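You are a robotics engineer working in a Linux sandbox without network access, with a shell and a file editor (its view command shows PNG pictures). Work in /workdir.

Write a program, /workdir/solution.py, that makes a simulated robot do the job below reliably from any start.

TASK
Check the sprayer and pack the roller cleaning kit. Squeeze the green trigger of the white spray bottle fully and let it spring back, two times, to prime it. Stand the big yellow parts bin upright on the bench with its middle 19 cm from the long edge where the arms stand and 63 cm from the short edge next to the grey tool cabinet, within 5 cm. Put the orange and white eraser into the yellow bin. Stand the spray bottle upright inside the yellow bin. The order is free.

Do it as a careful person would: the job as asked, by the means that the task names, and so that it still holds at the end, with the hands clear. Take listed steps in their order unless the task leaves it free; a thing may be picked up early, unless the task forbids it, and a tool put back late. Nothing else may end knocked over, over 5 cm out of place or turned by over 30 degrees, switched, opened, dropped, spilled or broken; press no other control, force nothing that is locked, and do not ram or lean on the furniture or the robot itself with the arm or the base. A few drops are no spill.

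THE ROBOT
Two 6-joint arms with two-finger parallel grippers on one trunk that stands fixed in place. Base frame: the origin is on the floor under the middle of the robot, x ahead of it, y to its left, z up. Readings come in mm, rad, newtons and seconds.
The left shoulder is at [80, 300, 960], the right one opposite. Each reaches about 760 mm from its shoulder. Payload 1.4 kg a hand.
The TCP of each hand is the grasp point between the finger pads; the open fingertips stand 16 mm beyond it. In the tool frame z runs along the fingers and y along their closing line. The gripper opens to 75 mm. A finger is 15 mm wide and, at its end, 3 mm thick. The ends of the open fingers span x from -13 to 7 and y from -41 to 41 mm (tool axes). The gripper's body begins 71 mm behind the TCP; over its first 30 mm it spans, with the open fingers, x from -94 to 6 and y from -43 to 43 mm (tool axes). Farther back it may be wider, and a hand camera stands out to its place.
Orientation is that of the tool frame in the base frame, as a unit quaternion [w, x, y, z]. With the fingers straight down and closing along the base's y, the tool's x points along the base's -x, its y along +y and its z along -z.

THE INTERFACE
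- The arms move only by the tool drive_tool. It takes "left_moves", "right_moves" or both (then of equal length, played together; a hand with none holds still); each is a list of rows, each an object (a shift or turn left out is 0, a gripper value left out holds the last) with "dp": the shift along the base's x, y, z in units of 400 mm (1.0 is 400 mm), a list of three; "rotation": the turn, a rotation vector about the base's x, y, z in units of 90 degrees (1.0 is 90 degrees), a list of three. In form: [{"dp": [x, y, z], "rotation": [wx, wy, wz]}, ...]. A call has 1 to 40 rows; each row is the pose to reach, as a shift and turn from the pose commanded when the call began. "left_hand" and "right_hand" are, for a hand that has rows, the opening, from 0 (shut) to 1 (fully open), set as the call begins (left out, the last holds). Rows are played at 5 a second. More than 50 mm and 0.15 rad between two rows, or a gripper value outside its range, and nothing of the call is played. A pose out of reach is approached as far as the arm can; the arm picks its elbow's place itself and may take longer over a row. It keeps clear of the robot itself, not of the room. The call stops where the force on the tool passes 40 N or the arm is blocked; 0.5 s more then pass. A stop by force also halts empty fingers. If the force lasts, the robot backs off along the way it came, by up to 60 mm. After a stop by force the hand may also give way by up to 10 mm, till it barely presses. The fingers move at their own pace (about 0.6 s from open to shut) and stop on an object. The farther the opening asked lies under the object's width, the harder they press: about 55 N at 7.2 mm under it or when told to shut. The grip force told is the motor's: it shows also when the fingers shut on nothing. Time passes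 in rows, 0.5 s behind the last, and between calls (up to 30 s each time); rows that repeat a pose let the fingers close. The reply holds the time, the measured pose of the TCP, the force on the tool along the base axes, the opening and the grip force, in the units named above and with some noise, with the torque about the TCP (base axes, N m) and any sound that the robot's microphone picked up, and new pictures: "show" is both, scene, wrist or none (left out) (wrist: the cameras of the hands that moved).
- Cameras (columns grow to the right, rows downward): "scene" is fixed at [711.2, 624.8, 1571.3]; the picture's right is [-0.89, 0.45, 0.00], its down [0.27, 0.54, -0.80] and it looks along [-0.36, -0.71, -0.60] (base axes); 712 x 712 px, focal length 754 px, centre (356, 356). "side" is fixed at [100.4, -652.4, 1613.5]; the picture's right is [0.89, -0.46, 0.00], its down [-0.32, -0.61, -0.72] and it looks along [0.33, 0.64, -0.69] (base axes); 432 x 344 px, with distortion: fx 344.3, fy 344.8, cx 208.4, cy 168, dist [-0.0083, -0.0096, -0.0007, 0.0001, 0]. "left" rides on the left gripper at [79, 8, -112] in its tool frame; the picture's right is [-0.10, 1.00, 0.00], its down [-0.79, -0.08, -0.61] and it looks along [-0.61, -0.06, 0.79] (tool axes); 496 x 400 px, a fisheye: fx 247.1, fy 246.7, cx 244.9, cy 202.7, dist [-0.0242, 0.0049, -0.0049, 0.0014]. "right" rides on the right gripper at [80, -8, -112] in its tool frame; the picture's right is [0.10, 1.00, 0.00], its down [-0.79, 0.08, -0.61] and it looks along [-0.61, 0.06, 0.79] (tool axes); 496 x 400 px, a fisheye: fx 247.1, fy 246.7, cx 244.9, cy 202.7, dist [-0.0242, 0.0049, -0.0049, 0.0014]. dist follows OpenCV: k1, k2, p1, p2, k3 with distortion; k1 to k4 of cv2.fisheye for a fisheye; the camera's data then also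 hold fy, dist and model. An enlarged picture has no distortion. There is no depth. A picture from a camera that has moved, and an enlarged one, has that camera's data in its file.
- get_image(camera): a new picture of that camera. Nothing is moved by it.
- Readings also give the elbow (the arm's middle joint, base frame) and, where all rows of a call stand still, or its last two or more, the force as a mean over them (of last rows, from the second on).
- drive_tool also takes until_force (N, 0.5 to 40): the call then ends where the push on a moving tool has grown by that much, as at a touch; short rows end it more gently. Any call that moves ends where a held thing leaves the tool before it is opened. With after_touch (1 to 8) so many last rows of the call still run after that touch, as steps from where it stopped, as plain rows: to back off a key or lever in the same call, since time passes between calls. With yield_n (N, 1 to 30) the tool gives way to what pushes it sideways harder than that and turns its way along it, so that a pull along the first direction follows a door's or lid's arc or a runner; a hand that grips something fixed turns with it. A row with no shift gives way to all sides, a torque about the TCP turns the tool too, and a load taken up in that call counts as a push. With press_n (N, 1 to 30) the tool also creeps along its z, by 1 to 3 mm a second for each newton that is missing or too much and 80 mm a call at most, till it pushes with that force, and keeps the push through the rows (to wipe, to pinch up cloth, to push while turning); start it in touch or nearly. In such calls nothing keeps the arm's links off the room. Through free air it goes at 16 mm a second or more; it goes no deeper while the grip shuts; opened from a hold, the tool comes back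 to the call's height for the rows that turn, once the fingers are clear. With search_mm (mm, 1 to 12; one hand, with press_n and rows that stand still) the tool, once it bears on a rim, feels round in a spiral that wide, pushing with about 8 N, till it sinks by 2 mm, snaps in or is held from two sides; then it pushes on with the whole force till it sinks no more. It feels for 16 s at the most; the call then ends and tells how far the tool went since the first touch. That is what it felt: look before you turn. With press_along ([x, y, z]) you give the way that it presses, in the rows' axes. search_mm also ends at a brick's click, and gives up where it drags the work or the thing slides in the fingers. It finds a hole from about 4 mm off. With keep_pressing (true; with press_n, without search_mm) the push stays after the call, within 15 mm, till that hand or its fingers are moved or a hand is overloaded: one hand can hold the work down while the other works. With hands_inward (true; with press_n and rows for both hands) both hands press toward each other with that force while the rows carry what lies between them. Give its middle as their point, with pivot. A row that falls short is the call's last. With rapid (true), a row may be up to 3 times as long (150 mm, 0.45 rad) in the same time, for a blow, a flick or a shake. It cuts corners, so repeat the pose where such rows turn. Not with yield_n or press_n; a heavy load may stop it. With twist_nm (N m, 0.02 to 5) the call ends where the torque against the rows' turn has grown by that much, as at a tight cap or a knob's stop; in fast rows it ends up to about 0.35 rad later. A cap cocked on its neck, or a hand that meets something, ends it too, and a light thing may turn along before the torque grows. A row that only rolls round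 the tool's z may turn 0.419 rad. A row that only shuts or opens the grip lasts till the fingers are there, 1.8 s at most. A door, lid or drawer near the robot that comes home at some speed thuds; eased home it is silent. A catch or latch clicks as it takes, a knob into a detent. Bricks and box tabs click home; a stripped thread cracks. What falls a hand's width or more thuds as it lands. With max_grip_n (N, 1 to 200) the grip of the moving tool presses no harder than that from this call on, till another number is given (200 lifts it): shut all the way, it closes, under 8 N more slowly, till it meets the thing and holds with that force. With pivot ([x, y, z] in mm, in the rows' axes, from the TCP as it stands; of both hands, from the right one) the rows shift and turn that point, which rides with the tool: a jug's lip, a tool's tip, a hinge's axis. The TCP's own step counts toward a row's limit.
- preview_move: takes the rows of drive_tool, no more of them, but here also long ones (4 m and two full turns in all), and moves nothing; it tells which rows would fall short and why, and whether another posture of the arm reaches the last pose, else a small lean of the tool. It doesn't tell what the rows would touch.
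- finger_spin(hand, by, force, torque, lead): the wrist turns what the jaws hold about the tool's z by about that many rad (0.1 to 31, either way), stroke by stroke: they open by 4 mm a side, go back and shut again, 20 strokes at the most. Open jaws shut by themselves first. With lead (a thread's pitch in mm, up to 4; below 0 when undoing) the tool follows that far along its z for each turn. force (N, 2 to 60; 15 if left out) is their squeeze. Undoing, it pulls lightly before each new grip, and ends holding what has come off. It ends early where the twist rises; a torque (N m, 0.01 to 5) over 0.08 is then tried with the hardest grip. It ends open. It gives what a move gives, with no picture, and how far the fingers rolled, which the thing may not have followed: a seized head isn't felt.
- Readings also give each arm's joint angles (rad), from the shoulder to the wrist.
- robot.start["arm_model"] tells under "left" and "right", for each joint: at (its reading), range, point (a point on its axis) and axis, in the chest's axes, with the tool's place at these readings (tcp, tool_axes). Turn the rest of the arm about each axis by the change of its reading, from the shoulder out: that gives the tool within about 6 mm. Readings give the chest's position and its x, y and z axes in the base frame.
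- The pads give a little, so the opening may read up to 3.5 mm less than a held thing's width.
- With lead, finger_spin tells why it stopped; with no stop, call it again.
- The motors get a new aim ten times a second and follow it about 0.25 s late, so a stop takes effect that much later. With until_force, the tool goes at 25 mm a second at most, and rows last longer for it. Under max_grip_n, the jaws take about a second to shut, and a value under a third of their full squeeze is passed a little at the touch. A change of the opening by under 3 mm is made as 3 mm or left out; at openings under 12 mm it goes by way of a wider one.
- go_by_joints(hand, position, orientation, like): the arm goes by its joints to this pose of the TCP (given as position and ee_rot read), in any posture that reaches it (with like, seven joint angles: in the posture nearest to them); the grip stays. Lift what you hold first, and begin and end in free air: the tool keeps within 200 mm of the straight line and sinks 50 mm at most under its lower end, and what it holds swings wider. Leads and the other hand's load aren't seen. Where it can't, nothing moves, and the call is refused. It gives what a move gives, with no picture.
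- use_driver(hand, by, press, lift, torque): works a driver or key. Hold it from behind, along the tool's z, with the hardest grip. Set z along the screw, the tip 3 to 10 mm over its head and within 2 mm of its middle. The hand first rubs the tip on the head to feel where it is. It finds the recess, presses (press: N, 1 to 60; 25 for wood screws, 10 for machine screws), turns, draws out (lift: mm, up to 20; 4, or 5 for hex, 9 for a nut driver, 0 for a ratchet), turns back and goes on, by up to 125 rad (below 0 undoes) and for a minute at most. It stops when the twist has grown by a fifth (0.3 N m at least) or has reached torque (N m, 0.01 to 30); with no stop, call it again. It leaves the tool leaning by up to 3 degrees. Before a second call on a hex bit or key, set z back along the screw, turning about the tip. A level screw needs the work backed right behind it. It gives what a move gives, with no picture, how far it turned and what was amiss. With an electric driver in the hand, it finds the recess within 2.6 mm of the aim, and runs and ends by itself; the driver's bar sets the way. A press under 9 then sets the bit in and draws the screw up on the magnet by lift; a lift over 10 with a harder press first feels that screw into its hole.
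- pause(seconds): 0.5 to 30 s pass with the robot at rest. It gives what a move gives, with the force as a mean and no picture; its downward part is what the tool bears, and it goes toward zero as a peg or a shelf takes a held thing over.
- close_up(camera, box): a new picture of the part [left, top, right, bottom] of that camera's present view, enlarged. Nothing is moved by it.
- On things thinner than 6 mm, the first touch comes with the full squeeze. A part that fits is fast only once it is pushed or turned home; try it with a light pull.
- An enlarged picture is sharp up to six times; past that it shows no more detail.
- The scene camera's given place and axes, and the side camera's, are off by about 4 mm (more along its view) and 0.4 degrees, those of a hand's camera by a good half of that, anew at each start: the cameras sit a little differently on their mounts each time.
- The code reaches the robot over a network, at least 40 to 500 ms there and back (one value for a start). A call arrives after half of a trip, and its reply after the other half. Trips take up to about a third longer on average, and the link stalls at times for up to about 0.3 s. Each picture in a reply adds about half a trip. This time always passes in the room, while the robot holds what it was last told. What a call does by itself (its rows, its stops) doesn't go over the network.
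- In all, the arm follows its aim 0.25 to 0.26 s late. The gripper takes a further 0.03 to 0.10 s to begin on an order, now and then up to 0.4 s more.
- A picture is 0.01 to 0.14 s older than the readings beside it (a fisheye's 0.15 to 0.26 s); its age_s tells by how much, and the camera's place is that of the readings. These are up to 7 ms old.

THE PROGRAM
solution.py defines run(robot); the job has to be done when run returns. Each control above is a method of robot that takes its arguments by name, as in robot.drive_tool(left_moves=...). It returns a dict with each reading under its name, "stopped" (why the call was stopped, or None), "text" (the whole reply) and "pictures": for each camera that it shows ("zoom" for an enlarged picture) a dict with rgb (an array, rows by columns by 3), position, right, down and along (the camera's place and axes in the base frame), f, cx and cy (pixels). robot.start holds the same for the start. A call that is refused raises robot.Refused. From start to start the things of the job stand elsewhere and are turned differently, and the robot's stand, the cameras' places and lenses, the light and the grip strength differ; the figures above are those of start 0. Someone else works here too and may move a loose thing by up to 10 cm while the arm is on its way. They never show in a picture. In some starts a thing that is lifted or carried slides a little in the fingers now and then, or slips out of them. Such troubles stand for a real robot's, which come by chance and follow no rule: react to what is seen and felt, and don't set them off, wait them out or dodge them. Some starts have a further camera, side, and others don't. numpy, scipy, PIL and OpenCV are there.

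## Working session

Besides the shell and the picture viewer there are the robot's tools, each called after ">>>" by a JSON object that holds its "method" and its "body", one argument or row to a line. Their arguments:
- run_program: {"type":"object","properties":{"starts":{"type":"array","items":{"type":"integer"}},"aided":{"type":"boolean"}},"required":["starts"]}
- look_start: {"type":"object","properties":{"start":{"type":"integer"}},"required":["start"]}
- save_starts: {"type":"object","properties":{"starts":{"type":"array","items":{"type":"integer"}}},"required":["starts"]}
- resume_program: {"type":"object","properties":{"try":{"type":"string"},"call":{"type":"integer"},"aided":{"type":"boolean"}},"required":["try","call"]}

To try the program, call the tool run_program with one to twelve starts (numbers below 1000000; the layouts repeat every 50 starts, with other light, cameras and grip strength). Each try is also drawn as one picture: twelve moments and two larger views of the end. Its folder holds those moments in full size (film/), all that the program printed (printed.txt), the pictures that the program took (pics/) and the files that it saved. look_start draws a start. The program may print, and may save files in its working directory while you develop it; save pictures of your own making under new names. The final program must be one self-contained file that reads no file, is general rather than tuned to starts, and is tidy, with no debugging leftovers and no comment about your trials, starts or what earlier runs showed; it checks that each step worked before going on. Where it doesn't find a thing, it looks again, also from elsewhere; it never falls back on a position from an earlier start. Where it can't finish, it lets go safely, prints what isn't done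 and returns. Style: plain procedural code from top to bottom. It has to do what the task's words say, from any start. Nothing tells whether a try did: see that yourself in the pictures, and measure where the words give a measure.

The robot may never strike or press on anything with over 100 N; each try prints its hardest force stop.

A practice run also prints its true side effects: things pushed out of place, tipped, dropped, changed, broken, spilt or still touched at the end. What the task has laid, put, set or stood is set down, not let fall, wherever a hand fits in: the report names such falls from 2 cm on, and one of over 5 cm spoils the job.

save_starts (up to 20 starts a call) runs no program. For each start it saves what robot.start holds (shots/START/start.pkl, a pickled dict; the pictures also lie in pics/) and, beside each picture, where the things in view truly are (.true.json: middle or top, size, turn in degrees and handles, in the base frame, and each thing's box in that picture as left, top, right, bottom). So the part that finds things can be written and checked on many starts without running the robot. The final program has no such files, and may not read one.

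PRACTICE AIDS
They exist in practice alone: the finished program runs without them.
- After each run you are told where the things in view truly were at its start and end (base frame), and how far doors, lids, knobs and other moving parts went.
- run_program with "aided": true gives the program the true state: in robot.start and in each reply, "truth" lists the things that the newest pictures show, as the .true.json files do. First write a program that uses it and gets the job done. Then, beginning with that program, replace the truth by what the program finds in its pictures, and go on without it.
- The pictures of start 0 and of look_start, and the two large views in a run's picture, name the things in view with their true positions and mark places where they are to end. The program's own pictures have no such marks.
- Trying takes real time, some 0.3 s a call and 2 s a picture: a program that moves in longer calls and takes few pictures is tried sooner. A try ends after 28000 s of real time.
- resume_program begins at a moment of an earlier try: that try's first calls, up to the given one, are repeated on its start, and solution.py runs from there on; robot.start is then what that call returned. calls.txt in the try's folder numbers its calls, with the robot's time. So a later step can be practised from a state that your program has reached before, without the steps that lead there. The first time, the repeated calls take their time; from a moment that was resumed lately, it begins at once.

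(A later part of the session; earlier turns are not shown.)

```bash
cd /workdir && cat src/p6_steps.py
```

```text
# ---------------------------------------------------------------- taking and setting down

def easiest(cell, hand, name, grips, back):
    """The first of the grips that leaves ample room, else the one that leaves most; and that room."""
    pose, best = cell["places"][name], (None, -np.inf)
    for grip in grips:
        room = ease(cell["arms"][hand], [backed(pose @ grip, back), pose @ grip], obstacles_but(cell, name))
        best = max(best, (grip, room), key=lambda item: item[1])
        if room > 15:
            break
    note('easiest', name, best[1], None if best[0] is None else (best[0][:3, 3], best[0][:3, 2]))  #DBG
    return best


def reach_for(cell, hand, name, grip, opening, stops):
    """Bring the open fingers round a thing."""
    travel(cell, hand, backed(cell["places"][name] @ grip, stops[0][0]))
    set_fingers(cell, hand, opening)
    target = home_in(cell, hand, name, grip, stops)
    cell["engaged"][hand] = True
    go(cell, hand, [target], 12, stops[-1][1] * 0.6)


def take(cell, hand, name, opening, widths, load_n):
    """Shut the fingers on a thing and lift it a little. Gives the readings at which it stood."""
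    width = set_fingers(cell, hand, 0)
    if not widths[0] < width < widths[1]:
        set_fingers(cell, hand, opening)
        raise Failed(f"the fingers did not close on the {name}")
    stood = tool_now(cell, hand)
    cell["holds"][hand] = {"name": name, "widths": widths, "opening": opening, "way back": [stood]}
    if load_n:
        bear(cell, hand, load_n)
    carry(cell, hand, [shifted(stood, LIFT * UP)], 10, 8)
    return stood


def holding(cell, hand):
    hold = cell["holds"][hand]
    return hold is not None and hold["widths"][0] < opening_now(cell, hand) < hold["widths"][1]


def check_hold(cell, hand):
    if not holding(cell, hand):
        raise Failed(f"the {cell['holds'][hand]['name']} slipped in the fingers")


def carry(cell, hand, poses, step=20.0, within=None):
    go(cell, hand, poses, step, within)
    cell["holds"][hand]["way back"][:0] = poses[::-1]
    check_hold(cell, hand)


def set_down(cell, hand, rest):
    """Lower the held thing past where it should rest at these readings, hand its weight over and let go."""
    past = 6 + 2 * cell["loads"][hand]
    go(cell, hand, [shifted(rest, (past + 4) * UP)], 12, 5)
    follow(cell, hand, [shifted(rest, -past * UP)], 7, False)
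    bear(cell, hand, 0.0)
    note_rest(cell, hand, rest)  #DBG
    let_go(cell, hand)


def let_go(cell, hand):
    bear(cell, hand, 0.0)
    set_fingers(cell, hand, cell["holds"][hand]["opening"])
    cell["holds"][hand] = None


def withdraw(cell, hand, distance=90.0):
    go(cell, hand, [backed(tool_now(cell, hand), distance)], 18)
    cell["engaged"][hand] = False


def turned_along(arm, stood, before, after):
    """The readings that keep a held thing upright when it goes from one resting pose to another.

    The hand droops in the arm's plane, so its readings have to allow for that plane's turn.
    """
    moved = after @ np.linalg.inv(before) @ stood
    droops = [turn(DROOP * forward(arm, inverse(arm, pose)[0])[2][3]) for pose in (stood, moved)]
    axes = droops[1].T @ moved[:3, :3] @ stood[:3, :3].T @ droops[0] @ stood[:3, :3]
    return make_pose(moved[:3, 3], axes)


def on_bench(pose):
    return make_pose([pose[0, 3], pose[1, 3], BENCH_Z], turn(UP * heading(pose[:3, 0])))


# ---------------------------------------------------------------- the bench

def find_long_edge(views):
    """A pose on the long edge with x across the bench, from pictures that agree on it; else None."""
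    points = []
    for view in views:
        line = long_edge_in(view)
        if line is not None:
            middle, along, _ = line
            places = [middle - 200 * along, middle + 200 * along] if view["tool"] is None else [view["tool"][:3, 3]]
            points += [middle + along * ((place - middle) @ along) for place in places]
    while len(points) >= 2:
        x, y, _ = np.array(points).T
        slope, offset = np.polyfit(y, x, 1)
        misses = np.abs(x - offset - slope * y)
        if misses.max() < 12:
            return make_pose([offset, 0, BENCH_Z], turn(UP * heading([1, -slope])))
        points.pop(misses.argmax())
    return None


def find_goal(cell):
    """Find the long edge; look at the bench's right-hand end from afar and from near; measure from both."""
    bench = find_long_edge(cell["first views"].values())
    if bench is None:
        bench = find_long_edge([look(cell, camera) for camera in cell["first views"]])
    if bench is None:
        raise Failed("the bench's long edge was not found")
    cell["bench"] = bench
    for along in (-480, -600, -700):
        travel(cell, "right", bench @ make_pose([10, along, 180], hand_axes(-30, 70)))
        end = short_edge_in(look(cell, "right"), bench)
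        if end is not None:
            break
    if end is not None:
        along = apply(np.linalg.inv(bench), end)[1]
        note('short edge, far look', end)  #DBG
        travel(cell, "right", bench @ make_pose([20, along + 70, 90], hand_axes(-30, 62)))
        end = short_edge_in(look(cell, "right"), bench)
    if end is None:
        raise Failed("the bench's short edge was not found")
    along = apply(np.linalg.inv(bench), end)[1]
    cell["goal"] = packing_place(cell, apply(bench, [GOAL_FROM_LONG_EDGE, along + GOAL_FROM_SHORT_EDGE, 0]))
    note('short edge', end, 'GOAL', cell['goal'][:3, 3])  #DBG
    tuck(cell, "right")


# ---------------------------------------------------------------- the sprayer

def sprayer_grip(azimuth, along, height):
    """A level grip in the sprayer's frame, with the fingertips a little past its neck."""
    return backed(make_pose([along, 0, height], hand_axes(azimuth, 0)), 6)


TRIGGER_GRIPS = [sprayer_grip(azimuth, 14.5, 200) for azimuth in (90, -90)]
SIDE_GRIPS = [sprayer_grip(azimuth, 0, 200) for azimuth in (90, -90)]
END_GRIPS = [sprayer_grip(azimuth, 0, 206) for azimuth in (0, 180)]
SPRAYER_STOPS = [(90, 15), (35, 4)]
COLLAR_WIDTHS = (28, 37)
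SPRAYER_WEIGHT_N = 6.5
LIFT = 38.0
OVER_FRONT = 110.0


def working_room(cell, pose):
    """How freely the left hand can both squeeze the sprayer and take it lengthwise, with the other work clear."""
    arm, obstacles = cell["arms"]["left"], obstacles_but(cell, "sprayer")
    rooms = [max(ease(arm, [backed(pose @ grip, SPRAYER_STOPS[0][0]), pose @ grip], obstacles) for grip in grips)
             for grips in (TRIGGER_GRIPS, END_GRIPS)]
    return min(*rooms, (level_gap(pose, cell["places"]["eraser"]) - 150) / 3, (level_gap(pose, cell["goal"]) - 380) / 3)


def take_sprayer(cell, grip):
    opening = 52 if abs(grip[1, 2]) > 0.5 else 68
    reach_for(cell, "left", "sprayer", grip, opening, SPRAYER_STOPS)
    return take(cell, "left", "sprayer", opening, COLLAR_WIDTHS, SPRAYER_WEIGHT_N)


def leave_sprayer(cell, grip):
    """Draw the open hand away from the standing sprayer, by the way that it is seen to stand."""
    tool = tool_now(cell, "left")
    seen = see_from_hand(cell, "left", "sprayer", tool @ np.linalg.inv(grip), 3.0, 40)
    cell["places"]["sprayer"] = on_bench(upright(seen, tool[:3, 3]))
    go(cell, "left", [aim(tool, seen, backed(grip, short)) for short in (15, SPRAYER_STOPS[0][0])], 14)
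    cell["engaged"]["left"] = False


def park_sprayer(cell):
    """Stand the sprayer aside, turned so that the left hand can reach both its trigger and its collar."""
    arm, before = cell["arms"]["left"], on_bench(cell["places"]["sprayer"])
    grip, room = easiest(cell, "left", "sprayer", END_GRIPS + SIDE_GRIPS, SPRAYER_STOPS[0][0])
    if room < 0:
        raise Failed("the sprayer's collar is out of reach")
    wrist = inverse(arm, before @ grip)[0][4]
    options = []
    for across, along, swing in itertools.product((140, 195), (420, 490, 560), (-45, 45)):
        spot = apply(cell["bench"], [across, along, 0])
        after = make_pose(spot, turn(UP * (bearing(cell, "left", spot) + swing - heading(grip[:3, 2]))))
        twist = abs(inverse(arm, after @ grip)[0][4] - wrist)
        options.append((min(working_room(cell, after), 12) - 2 * twist - level_gap(after, before) / 200, after))
    after = max(options, key=lambda option: option[0])[1]
    note('park at', after[:3, 3], heading(after[:3, 0]), [round(o[0]) for o in options])  #DBG
    stood = take_sprayer(cell, grip)
    rest = turned_along(arm, stood, on_bench(cell["places"]["sprayer"]), after)
    carry(cell, "left", [shifted(rest, LIFT * UP)], 16)
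    set_down(cell, "left", rest)
    leave_sprayer(cell, grip)


def trigger_pulled(cell, grip):
    """How far the trigger is pulled, in degrees, from the left hand's picture."""
    pose = tool_now(cell, "left") @ np.linalg.inv(grip)
    view = look_closely(cell, "left", apply(pose, SPRAYER["middle"]), 1.7 * SPRAYER["radius"])
    scores = {pulled: fit(view, sprayer_model(pulled), pose, 2.0, 3.0)[1] for pulled in (0, 10, 20)}
    note('trigger', [round(float(f), 2) for f in scores.values()], _ST.get('cleaner spray trigger', {}).get('now'))  #DBG
    return max(scores, key=scores.get)


def prime_sprayer(cell):
    """Pinch trigger and collar together, to the stop, and let the trigger spring back, twice in all."""
    if working_room(cell, cell["places"]["sprayer"]) < 3:
        park_sprayer(cell)
    grip, room = easiest(cell, "left", "sprayer", TRIGGER_GRIPS, SPRAYER_STOPS[0][0])
    if room < 0:
        raise Failed("the trigger is out of reach")
    reach_for(cell, "left", "sprayer", grip, 75, SPRAYER_STOPS)
    while cell["squeezes"] < SQUEEZES:
        width = set_fingers(cell, "left", 0, 7)
        clicked = "click" in str(cell["now"].get("heard"))
        full = clicked or (45 < width < 54 and trigger_pulled(cell, grip) == 20)
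        trigger_pulled(cell, grip)  #DBG
        set_fingers(cell, "left", 75, 7)
        if not full:
            raise Failed("the trigger was not pulled fully")
        cell["squeezes"] += 1
        if trigger_pulled(cell, grip) > 0:
            raise Failed("the trigger has not sprung back")
    leave_sprayer(cell, grip)


# ---------------------------------------------------------------- the bin

def wall_grip(middle, azimuth, dip, early):
    """A grip on a wall of the bin, so many mm before the middle of its rim, leaning along the wall."""
    axes = hand_axes(azimuth, dip)
    return make_pose(middle - early * direction(azimuth) - 25 * UP - 16 * axes[:, 2], axes)


WALL_GRIPS = ([wall_grip([0, side * 72.8, 125], azimuth, dip, early)
               for dip, early in ((62, 0), (48, 55), (38, 62)) for side in (-1, 1) for azimuth in (0, 180)]
              + [wall_grip([-113, 0, 125], azimuth, dip, early)
                 for dip, early in ((62, 0), (48, 20), (38, 28)) for azimuth in (90, -90)]
              + [wall_grip([113, 0, 72], azimuth, 62, -8) for azimuth in (90, -90)])
BIN_STOPS = [(80, 8)]
WALL_WIDTHS = (0.3, 13)
BIN_WEIGHT_N = 2.5
LAY_DIPS = (66, 61, 56)


def eraser_grip(azimuth, dip):
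    """A grip on the eraser with the fingertips just over the bench; across it, a little past its middle."""
    axes = hand_axes(azimuth, dip)
    ahead = 8 if azimuth % 180 == 0 else 0
    return make_pose(ahead * direction(azimuth) + UP * 1.5 - axes @ [7, 0, 16] * UP - axes @ [0, 0, 12] * (1 - UP), axes)


def eraser_lay(dip):
    """The tool's pose in the bin's frame when it lays the eraser down behind the low front."""
    return make_pose([66, 0, 3], turn(UP * 180)) @ eraser_grip(0, dip)


BIN_APPROACH = backed(eraser_lay(52), 160)
BIN_LOOKOUT = make_pose([90, 0, 195], hand_axes(180, 40, 90))


def sprayer_way(spot):
    """The tool's poses in the bin's frame from outside the low front to the sprayer's standing on a spot."""
    rest = make_pose([spot[0], spot[1], 3], turn(UP * 180)) @ END_GRIPS[0]
    return [shifted(rest, [205 - spot[0], -spot[1], OVER_FRONT]), shifted(rest, OVER_FRONT * UP), rest]


def packing_room(cell, pose):
    """How freely the left hand can pack the bin at this pose."""
    ways = (sprayer_way((-38, 0)), [BIN_LOOKOUT],
            [BIN_APPROACH, backed(eraser_lay(LAY_DIPS[-1]), 80), eraser_lay(LAY_DIPS[-1])])
    return min(ease(cell["arms"]["left"], [pose @ step for step in way]) for way in ways)


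def packing_place(cell, middle):
    """The bin's pose at its place: low front toward the left arm, and as little nearer to that as packing needs."""
    facing = bearing(cell, "left", middle) + 180
    for nearer in range(6, 27, 4):
        pose = make_pose(middle + nearer * direction(facing), turn(UP * facing))
        if packing_room(cell, pose) > 15:
            break
    note('nearer', nearer, middle)  #DBG
    return pose


def bin_way(before, after, twist):
    """Poses of the bin from one place to another, turning by twist degrees on the way."""
    return [make_pose(before[:3, 3] + part * (after - before)[:3, 3], turn(UP * part * twist) @ before[:3, :3])
            for part in np.linspace(0, 1, 7)]


def plan_bin_move(cell):
    """A grip and a way that bring the bin to its goal, low front toward the left arm, or else turn it most that way."""
    arm, before = cell["arms"]["right"], on_bench(cell["places"]["bin"])
    goal = cell["goal"]
    stage = shifted(goal, cell["bench"][:3, :3] @ [-50, -115, 0])
    ends = [goal @ make_pose([0, 0, 0], turn(UP * swing)) for swing in (0, 12, -12, 24, -24, 36)]
    ends = [end for end in ends if packing_room(cell, end) > min(8, packing_room(cell, goal) - 1)]
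    ends += [stage @ make_pose([0, 0, 0], turn(UP * (15 + side * swing)))
             for swing in range(0, 180, 15) for side in (1, -1)]
    obstacles = obstacles_but(cell, "bin")
    grips = [grip for grip in WALL_GRIPS if ease(arm, [backed(before @ grip, BIN_STOPS[0][0]), before @ grip], obstacles) > 3]
    for end, grip in itertools.product(ends, grips):
        twist = wrap(heading(end[:3, 0]) - heading(before[:3, 0]))
        way = bin_way(before, end, twist)
        poses = [backed(end @ grip, 70), end @ grip] + [shifted(pose @ grip, LIFT * UP) for pose in way[::-1]]
        if ease(arm, poses, obstacles) > 5:
            note('bin plan', [k for k, g in enumerate(WALL_GRIPS) if g is grip], way[-1][:3, 3], heading(way[0][:3, 0]), heading(way[-1][:3, 0]), ease(arm, poses))  #DBG
            return grip, way
    raise Failed("no way was found to move the bin")


def bin_is_placed(cell):
    pose = on_bench(cell["places"]["bin"])
    return level_gap(pose, cell["goal"]) < 20 and packing_room(cell, pose) > 0


def move_bin(cell):
    """Take the bin by a side wall with the right hand, carry it to its goal or a stage nearer, and look at it."""
    grip, way = plan_bin_move(cell)
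    reach_for(cell, "right", "bin", grip, 50, BIN_STOPS)
    before = on_bench(cell["places"]["bin"])
    stood = take(cell, "right", "bin", 40, WALL_WIDTHS, BIN_WEIGHT_N)
    twist = wrap(heading(way[1][:3, 0]) - heading(way[0][:3, 0])) * (len(way) - 1)
    twist += wrap(heading(way[0][:3, 0]) - heading(before[:3, 0]))
    rests = [turned_along(cell["arms"]["right"], stood, before, pose) for pose in bin_way(before, way[-1], twist)]
    carry(cell, "right", [shifted(rest, LIFT * UP) for rest in rests[1:]], 20)
    set_down(cell, "right", rests[-1])
    withdraw(cell, "right", 85)
    seen = see_from_hand(cell, "right", "bin", way[-1])
    cell["places"]["bin"] = on_bench(upright(seen, tool_now(cell, "right")[:3, 3]))
    tuck(cell, "right")


def place_bin(cell):
    """Move the bin until it is seen at its place. From then on the resting right hand keeps it in view."""
    for _ in range(4):
        if bin_is_placed(cell):
            cell["watched"] = see_from_hand(cell, "right", "bin", cell["places"]["bin"])
            return
        move_bin(cell)
    raise Failed("the bin could not be stood at its place")


def bin_has_stayed(cell):
    return cell["watched"] is not None and glimpse(cell, "right", "bin", cell["watched"], 0.5, 12) is not None


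def check_bin(cell):
    if not bin_has_stayed(cell):
        raise Failed("the bin has been moved")


# ---------------------------------------------------------------- packing

ERASER_GRIPS = [eraser_grip(azimuth, dip) for azimuths in ((0, 180), (90, -90))
                for dip in (62, 52, 75, 42) for azimuth in azimuths]
ERASER_STOPS = [(80, 15), (30, 4)]


def inspect_bin(cell):
    """Look into the bin with the left hand. Gives the eraser's pose in the bin's frame, or None."""
    pose = on_bench(cell["places"]["bin"])
    travel(cell, "left", pose @ BIN_LOOKOUT)
    about = tool_now(cell, "left")[:3, 3]
    seen = see_from_hand(cell, "left", "bin", pose)
    cell["places"]["bin"] = on_bench(upright(seen, about))
    view = look_closely(cell, "left", apply(seen, [30, 0, 0]), 130)
    eraser, score = search(view, ERASER, [make_pose(UP * apply(seen, [60, 0, 3])[2])])
    note_fit(cell, 'eraser', view, eraser, score)  #DBG
    if score < 0.6:
        return None
    inside = np.linalg.inv(seen) @ eraser
    note('eraser in bin frame', inside[:3, 3], heading(inside[:3, 0]))  #DBG
    return inside if abs(inside[0, 3]) < 105 and abs(inside[1, 3]) < 65 else None


def take_eraser(cell):
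    """Pick the eraser up and hold it aside, which also clears the bin's place."""
    grip, room = easiest(cell, "left", "eraser", ERASER_GRIPS, ERASER_STOPS[0][0])
    if room < 0:
        raise Failed("the eraser is out of reach")
    widths = (8, 26) if abs(grip[1, 1]) > 0.5 else (57, 66)
    reach_for(cell, "left", "eraser", grip, min(75, widths[1] + 24), ERASER_STOPS)
    take(cell, "left", "eraser", widths[1] + 6, widths, 0.0)
    spot = cell["goal"][:3, 3] + cell["bench"][:3, :3] @ [-105, 315, 0]
    aside = make_pose(spot, turn(UP * (bearing(cell, "left", spot) - 20))) @ eraser_grip(0, 62)
    carry(cell, "left", [shifted(aside, LIFT * UP)])
    cell["holds"]["left"]["way back"] = [shifted(aside, LIFT * UP), aside]


def lay_eraser(cell):
    """Bring the held eraser over the bin's low front and lay it down just behind it."""
    check_bin(cell)
    lay, _ = easiest(cell, "left", "bin", [eraser_lay(dip) for dip in LAY_DIPS], 80)
    tool, over = tool_now(cell, "left"), cell["places"]["bin"] @ BIN_APPROACH
    carry(cell, "left", [shifted(tool, UP * (over - tool)[2, 3]), over], 28)
    rest = home_in(cell, "left", "bin", lay, [(80, 5)])
    check_hold(cell, "left")
    set_down(cell, "left", rest)
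    withdraw(cell, "left", 110)


def free_spot(eraser):
    """Where in the bin the sprayer stands farthest from the eraser and the walls."""
    foot = np.array(ring(52, 29, 6, 0.8))
    spots = list(itertools.product(range(-50, 20, 4), range(-32, 33, 4)))
    gaps = [min(distance_to(ERASER, eraser, foot + [x, y, 0]).min() - 4, x + 56, 0.7 * (38 - abs(y))) for x, y in spots]
    note('free spot', spots[int(np.argmax(gaps))], max(gaps))  #DBG
    return spots[int(np.argmax(gaps))]


def pack_sprayer(cell, eraser):
    """Take the sprayer lengthwise, bring it in over the low front and stand it behind the eraser."""
    arm, spot = cell["arms"]["left"], free_spot(eraser)
    if easiest(cell, "left", "sprayer", END_GRIPS, SPRAYER_STOPS[0][0])[1] < 3:
        park_sprayer(cell)
    grip, _ = easiest(cell, "left", "sprayer", END_GRIPS, SPRAYER_STOPS[0][0])
    stood = take_sprayer(cell, grip)
    before = on_bench(cell["places"]["sprayer"])
    outside, over, rest = (turned_along(arm, stood, before, cell["places"]["bin"] @ step @ np.linalg.inv(grip))
                           for step in sprayer_way(spot))
    carry(cell, "left", [shifted(outside, (LIFT - OVER_FRONT) * UP)], 18)
    check_bin(cell)
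    carry(cell, "left", [outside], 14, 6)
    note_look(cell)  #DBG
    carry(cell, "left", [over], 14, 8)
    note_look(cell)  #DBG
    set_down(cell, "left", rest)
    leave_sprayer(cell, grip)
    tuck(cell, "left")


# ---------------------------------------------------------------- the job

SQUEEZES = 2
TRIES = 8


def is_in_bin(cell, name):
    inside = np.linalg.inv(cell["places"]["bin"]) @ cell["places"][name]
    return abs(inside[0, 3]) < 105 and abs(inside[1, 3]) < 65


def get_ready(cell):
    """Draw both hands back from the bench and see how the left hand's camera sits."""
    for hand in cell["arms"]:
        tool = tool_now(cell, hand)
        go(cell, hand, [make_pose([tool[0, 3] - 35, tool[1, 3], max(tool[2, 3], BENCH_Z + 150)], tool[:3, :3]),
                        tucked(cell, hand)])
    go(cell, "left", [tucked(cell, "left", 0, -10)])
    measure_mount(cell, "left")
    go(cell, "left", [tucked(cell, "left")])


def work(cell):
    """Do what is still to be done, going by where the things are found to be now."""
    if not bin_has_stayed(cell):
        cell["watched"] = None
        locate(cell, "bin")
    locate(cell, "sprayer")
    if cell["goal"] is None:
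        find_goal(cell)
    if not holding(cell, "left") and not cell["eraser packed"]:
        locate(cell, "eraser")
        if cell["squeezes"] < SQUEEZES:
            prime_sprayer(cell)
        take_eraser(cell)
    if cell["watched"] is None:
        place_bin(cell)
    if holding(cell, "left"):
        lay_eraser(cell)
        cell["eraser packed"] = True
    if not is_in_bin(cell, "sprayer"):
        eraser = inspect_bin(cell)
        cell["eraser packed"] = eraser is not None
        if eraser is None:
            raise Failed("the eraser is not in the bin")
        check_bin(cell)
        pack_sprayer(cell, eraser)
    check_bin(cell)
    if not is_in_bin(cell, "sprayer"):
        raise Failed("the sprayer does not stand in the bin")
    note_look(cell)  #DBG


def free_hand(cell, hand, keep):
    """Go back the way that the hand came, set down what it holds unless that is to be kept, and draw back."""
    hold = cell["holds"][hand]
    if hold is not None and opening_now(cell, hand) > WALL_WIDTHS[0]:
        *way, rest = hold["way back"]
        if way:
            go(cell, hand, way, 18)
        hold["way back"] = way[-1:] + [rest]
        if hold["name"] == keep and holding(cell, hand):
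            return
        set_down(cell, hand, rest)
    elif hold is not None:
        let_go(cell, hand)
    if cell["engaged"][hand]:
        withdraw(cell, hand)
    tuck(cell, hand)


def run(robot):
    start, hands = robot.start, ("left", "right")
    cell = {"robot": robot, "now": start, "places": {}, "goal": None, "watched": None, "squeezes": 0, "eraser packed": False,
            "arms": {hand: read_arm(start, hand) for hand in hands},
            "mounts": {hand: np.zeros(3) for hand in hands}, "loads": dict.fromkeys(hands, 0.0),
            "holds": dict.fromkeys(hands), "engaged": dict.fromkeys(hands, False),
            "fixed cameras": [camera for camera in ("scene", "side") if camera in start["pictures"]]}
    cell["commands"] = {hand: tool_now(cell, hand) for hand in hands}
    cell["first views"] = {camera: view_of(cell, camera, picture) for camera, picture in start["pictures"].items()}
    note_begin()  #DBG
    get_ready(cell)
    for tries_left in reversed(range(TRIES)):
        try:
            work(cell)
            print("Done: the sprayer is primed and stands, with the eraser, in the bin at its place.")
            return
        except (Failed, robot.Refused) as trouble:
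            print(f"Trouble: {trouble}.")
            note('TROUBLE', trouble)  #DBG
        for hand in hands:
            try:
                free_hand(cell, hand, "eraser" if tries_left else None)
            except (Failed, robot.Refused) as trouble:
                print(f"Trouble in drawing back: {trouble}.")
                note('TROUBLE in drawing back', trouble)  #DBG
    print("Not done.")
```

```bash
cd /workdir && cat src/dbg.py dev.py summ.py showfit.py t12.py t10.py build.py; ls runs; python3 summ.py runs/010_start1 | cut -c1-220 | head -120
```

```text
import pickle as _pk, time as _tm
_LOG=[]; _ST={}; _MV=[]
np.set_printoptions(precision=1,suppress=True,linewidth=250)
def note(*a):
    with open('dbg.txt','a') as f: print(*a,file=f)
def _truth(r):
    for t in r.get('truth') or []: _ST[t['name']]=t
def _slim(r): return {k:v for k,v in r.items() if k not in('pictures','truth','arm_model','text')}
def note_move(cell,hand,move):
    target=cell.pop('target',None)
    r=cell['now']; _truth(r); tool=tool_now(cell,hand)
    _MV.append(dict(hand=hand,r=_slim(r),move=move,target=target,load=cell['loads'][hand]))
    e='' if target is None else 'err %s %s'%((tool-target)[:3,3],turn_vector(tool[:3,:3]@target[:3,:3].T))
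    note('    t%.0f'%r['time_s'],hand[0],tool[:3,3].round(),e,'lead',(cell['commands'][hand]-tool)[:3,3].round(),'F',np.round(r[hand+'_contact_force']),'op',r[hand+'_opening'],r['stopped'] or '',r.get('heard') or '')
def note_picture(cell,camera,reply):
    _truth(reply); pic=list(reply['pictures'].values())[0]
    _LOG.append(dict(name=camera,pic=pic,truth=dict(_ST),seen=[t['name'] for t in reply.get('truth') or []],r=_slim(cell['now']),mounts=dict(cell['mounts']),fits=[],loads=dict(cell['loads'])))
_N={'bin':'parts bin','sprayer':'cleaner spray','eraser':'eraser'}
def _ts(name):
    t=_ST.get(_N[name])
    return 'T %s y%s t%s z%s'%([int(c) for c in t['centre'][:2]],t.get('yaw'),t.get('tilt'),t.get('foot_top_z')[0]) if t else ''
def note_fit(cell,name,view,pose,score):
    _LOG[-1]['fits'].append((name,pose,score))
    if pose is None: note('  #%d'%(len(_LOG)-1),_LOG[-1]['name'],name,'none',_ts(name)); return
    u=pose if view['tool'] is None or lean(pose)>25 else upright(pose,view['tool'][:3,3])
    note('  #%d'%(len(_LOG)-1),_LOG[-1]['name'],name,u[:3,3],'y%.0f'%heading(pose[:3,0]),'lean',pose[:2,2]*57.3,'s %.2f'%score,_ts(name))
def note_look(cell):
    if not _ST: return
    look(cell,'right'); note('  #%d'%(len(_LOG)-1),'look',*[n+' '+_ts(n) for n in _N])
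def note_rest(cell,hand,rest):
    if not _ST: return
    look(cell,hand); note('  #%d'%(len(_LOG)-1),'REST',(tool_now(cell,hand)-rest)[:3,3],_ts(cell['holds'][hand]['name']))
def note_end():
    _pk.dump(_LOG,open('log.pkl','wb')); _pk.dump(_MV,open('moves.pkl','wb'))
def note_begin(): pass
_run=run
def run(robot):
    try: _run(robot)
    finally: note_end()
import pickle,cv2,numpy as np,glob,json,os
for f in sorted(glob.glob('/workdir/src/p[0-9]*.py')): exec(compile(open(f).read(),f,'exec'))
def true_pose(T,name,z=860):
    t=T[name]; c=np.array([*t['centre'][:2],z])
    if name=='cleaner spray':
        y=t['yaw']+180; return make_pose(c-3*direction(y),turn(UP*y))
    return make_pose(c,turn(UP*(t['yaw']-(90 if name=='parts bin' else 0))))
def toolpose(r,h):
    q=r[h+'_ee_rot']; return make_pose(r[h+'_position'],Rotation.from_quat([q[1],q[2],q[3],q[0]]).as_matrix())
def draw(view,model,pose,k=1,crop=True,txt='',size=360):
    im=view['rgb'][:,:,::-1].copy()
    pts,pix,nrm=outline(view,model,pose)
    if crop:
        m=apply(pose,model['middle']); c=project(view,m); h=1.3*model['radius']/pixel_size(view,m)
        k=size/(2*h); A=np.array([[k,0,size/2-k*c[0]],[0,k,size/2-k*c[1]]]); im=cv2.warpAffine(im,A,(size,size),flags=cv2.INTER_CUBIC); pix=pix*k+A[:,2]
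    for p in pix: cv2.circle(im,tuple(int(round(x*8)) for x in p),6,(255,0,255),-1,cv2.LINE_AA,3)
    cv2.putText(im,txt,(3,14),0,0.5,(0,255,255),1)
    return im
def grid(ims,out,cols):
    h=max(i.shape[0] for i in ims); w=max(i.shape[1] for i in ims)
    M=np.zeros(((len(ims)+cols-1)//cols*h,cols*w,3),np.uint8)
    for k,i in enumerate(ims): M[k//cols*h:k//cols*h+i.shape[0],k%cols*w:k%cols*w+i.shape[1]]=i
    cv2.imwrite(out,M)
def shot_truth(s):
    T={}
    for f in glob.glob(f'/workdir/shots/{s}/pics/*.true.json'):
        for t in json.load(open(f))['things']: T[t['name']]=t
    return T
np.set_printoptions(precision=1,suppress=True,linewidth=200)
def note(*a): pass
note_move=note_picture=note_fit=note_look=note_rest=note
def logview(l):
    h=l['name']
    if h in('left','right'):
        tool=toolpose(l['r'],h); v=make_view(l['pic'],tool,l['r'][h+'_opening']); v['position']+=tool[:3,:3]@l['mounts'][h]
        return v
    return make_view(l['pic'])
def bottle_truth(T):
    b,t=T['cleaner spray'],T['cleaner spray trigger']
    y=unit(np.array(t['axis'],float)); d=np.array(t['pivot'])-b['centre']; d-=y*(d@y)
    a=unit(d); c=np.cross(y,a)
    for s in (1,-1):
        ang=np.arctan2(33,113); z=a*np.cos(ang)+s*c*np.sin(ang); x=a*np.sin(ang)-s*c*np.cos(ang)
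        if s==1 or z[2]>best[2,2]: best=np.array([x,np.cross(z,x),z]).T
    return make_pose(np.array(b['centre'])-best@[3,0,135],best)
import sys,re,glob
for d in sys.argv[1:]:
    L=open(d+'/dbg.txt').read().splitlines()
    print('==',d,open(d+'/printed.txt').read().strip().replace('\n',' | ')[-400:])
    for l in L:
        if re.search(r'TROUBLE|REST|bin plan|in bin frame|free spot|GOAL|stopped|thud|blocked',l): print('  ',l.strip()[:170])
    print('  ',L[-1].strip()[:200])
import sys
from dev import *
def showfits(run, idx, out, cols=3, size=420, crop=False):
    L=pickle.load(open(run+'/log.pkl','rb'))
    ims=[]
    for i in idx:
        l=L[i]; h=l['name']
        if h in('left','right'):
            tool=toolpose(l['r'],h); v=make_view(l['pic'],tool,l['r'][h+'_opening']); v['position']+=tool[:3,:3]@l['mounts'][h]
        else: v=make_view(l['pic'])
        im=v['rgb'][:,:,::-1].copy(); k=size/im.shape[1]; im=cv2.resize(im,None,fx=k,fy=k,interpolation=cv2.INTER_AREA)
        txt=f'{i} {h}'
        for name,pose,score in l['fits']:
            if pose is None: continue
            for p in outline(v,MODELS[name],pose)[1]: cv2.circle(im,tuple(int(round(((x+.5)*k-.5)*8)) for x in p),6,(255,0,255),-1,cv2.LINE_AA,3)
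            txt+=' %s %.2f'%(name,score)
        cv2.putText(im,txt,(3,14),0,0.5,(0,255,255),1); ims.append(im)
    grid(ims,out,cols)
if __name__=='__main__':
    showfits(sys.argv[1],[int(a) for a in sys.argv[4:]],'v/f.png',int(sys.argv[2]),int(sys.argv[3]))
import sys
from dev import *
L=pickle.load(open(sys.argv[1]+'/log.pkl','rb'))
ims=[]
for i in map(int,sys.argv[2:]):
    l=L[i]; v=logview(l)
    name,pose,score=l['fits'][0]
    p,s=max(fit(v,MODELS[name],pose,3,15),fit(v,MODELS[name],best_shift(v,MODELS[name],pose)[1],3,15),key=lambda i:i[1])
    u=p if v['tool'] is None else upright(p,v['tool'][:3,3])
    print(i,score,s,u[:3,3],heading(p[:3,0]),p[:2,2]*57.3)
    ims.append(draw(v,MODELS[name],p,txt='%d %.2f'%(i,s),size=400))
grid(ims,'v/f.png',3)
from dev import *
import time
def mkcell(s):
    start=pickle.load(open(f'shots/{s}/start.pkl','rb')); T=shot_truth(s)
    class R: pass
    R.start=start; hands=('left','right')
    cell={"robot":R,"now":start,"arms":{h:read_arm(start,h) for h in hands},"mounts":{h:np.zeros(3) for h in hands}}
    k=[n for n in T if 'strip' in n][0]; sx,sy=(T[k].get('centre') or T[k]['top'])[:2]
    cell['goal']=packing_place(cell,np.array([sx+60,sy-220,860.])); cell['edge']=sx-130; cell['bench']=make_pose([sx-130,0,860])
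    cell['places']={'bin':true_pose(T,'parts bin'),'sprayer':true_pose(T,'cleaner spray'),'eraser':true_pose(T,'eraser')}
    return cell
if __name__=='__main__':
  import dev
  for s in range(20):
    cell=mkcell(s); b=find_long_edge([view_of(cell,c,p) for c,p in cell['robot'].start['pictures'].items()]); t=time.time()
    out='%2d edge %4.1f %4.1f'%(s,b[0,3]-cell['edge'],heading(b[:3,0]))
    out+=' spr %.0f work %.0f'%(easiest(cell,'left','sprayer',END_GRIPS+SIDE_GRIPS,90)[1],working_room(cell,cell['places']['sprayer']))
    cell['places'].pop('sprayer')
    g,r=easiest(cell,'left','eraser',ERASER_GRIPS,80); out+=' eraser %.0f #%d'%(r,[i for i,x in enumerate(ERASER_GRIPS) if x is g][0])
    for k in range(4):
        if bin_is_placed(cell): break
        msg=[]; dev.note=lambda *a: msg.append(a)
        g,way=plan_bin_move(cell); cell['places']['bin']=way[-1]
        out+=' | %.0f g%d %.0f>%.0f'%(msg[-1][-1],[i for i,x in enumerate(WALL_GRIPS) if x is g][0],heading(way[0][:3,0]),heading(way[-1][:3,0]))
    print(out,'pack %.0f'%packing_room(cell,way[-1]),'lay',[round(ease(cell['arms']['left'],[way[-1]@backed(eraser_lay(d),sh) for sh in (80,0)])) for d in LAY_DIPS],'%.1fs'%(time.time()-t))
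import glob,sys,re
dbg=len(sys.argv)>1 and sys.argv[1]=='dbg'
s=''.join(open(f).read() for f in sorted(glob.glob('/workdir/src/p[0-9]*.py')))
if dbg: s+=open('/workdir/src/dbg.py').read()
else: s=''.join(l for l in s.splitlines(True) if '#DBG' not in l)
s=re.sub(r'\n{4,}','\n\n\n',s).rstrip()+'\n'
open('/workdir/solution.py','w').write(s)
compile(s,'solution.py','exec')
002_start1
003_start0
003_start1
003_start14
003_start6
003_start7
003_start8
004_start7
005_start7
006_start0
006_start7
007_start7
008_start0
008_start2
008_start7
009_start0
009_start2
009_start4
009_start9
010_start1
010_start2
010_start3
010_start5
010_start6
010_start9
== runs/010_start1 Trouble: the bin has been moved. | Trouble: the left arm was stopped in row 15 (left hand): the held thing left the tool; the commanded pose is now the measured one. | Trouble: the left arm was stopped
   short edge [ 398.8 -696.3  860. ] GOAL [572.  -64.5 860. ]
   #11 REST [ 0.3 -2.7  3.1] T [586, 419] y141.0 t3 z859.0
   bin plan [7] [572.  -64.5 860. ] 179.62675530363833 144.55092804865782 5.955542646839473
   #25 REST [ 7.4 -5.6  6.2] T [573, -60] y-121.0 t1 z860.0
   #33 REST [ 3.6 -6.2 10.1] T [508, -25] y149.0 t5 z865.0
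   eraser in bin frame [59.4 15.8 -8.7] 1.321027297088011
   TROUBLE the bin has been moved
   eraser in bin frame [61.  12.  -6.2] -0.481907690689572
   free spot (-42, -16) 14
   t241 l [ 472.  216. 1177.] err [102.7 175.9  70.6] [  3.8 -14.   -6. ] lead [-104. -175.    9.] F [-0.  1. -0.] op 0.0 stopped in row 15 (left hand): the held thing left 
   TROUBLE the left arm was stopped in row 15 (left hand): the held thing left the tool; the commanded pose is now the measured one
   eraser in bin frame [ 55.2  21.3 -15.6] 0.2892541672429701
   free spot (-38, -20) 12.103494774748604
   t282 l [ 485.  237. 1168.] err [ 0.6  0.4 62.8] [  1.4 -12.5  -0.2] lead [ 0. -1.  1.] F [ 2. -1.  2.] op 0.0 stopped in row 7 (left hand): the held thing left the tool; 
   TROUBLE the left arm was stopped in row 7 (left hand): the held thing left the tool; the commanded pose is now the measured one
   eraser in bin frame [ 56.7  19.9 -15.1] -0.2933399156709985
   free spot (-42, -12) 13.181226705227214
   #72 REST [-1.5 -1.3 10.1] T [598, -76] y155.0 t4 z862.0
   #75 look bin T [562, -54] y-121.0 t0 z860.0 sprayer T [599, -86] y156.0 t0 z864.0 eraser T [507, -27] y151.0 t0 z864.0
```

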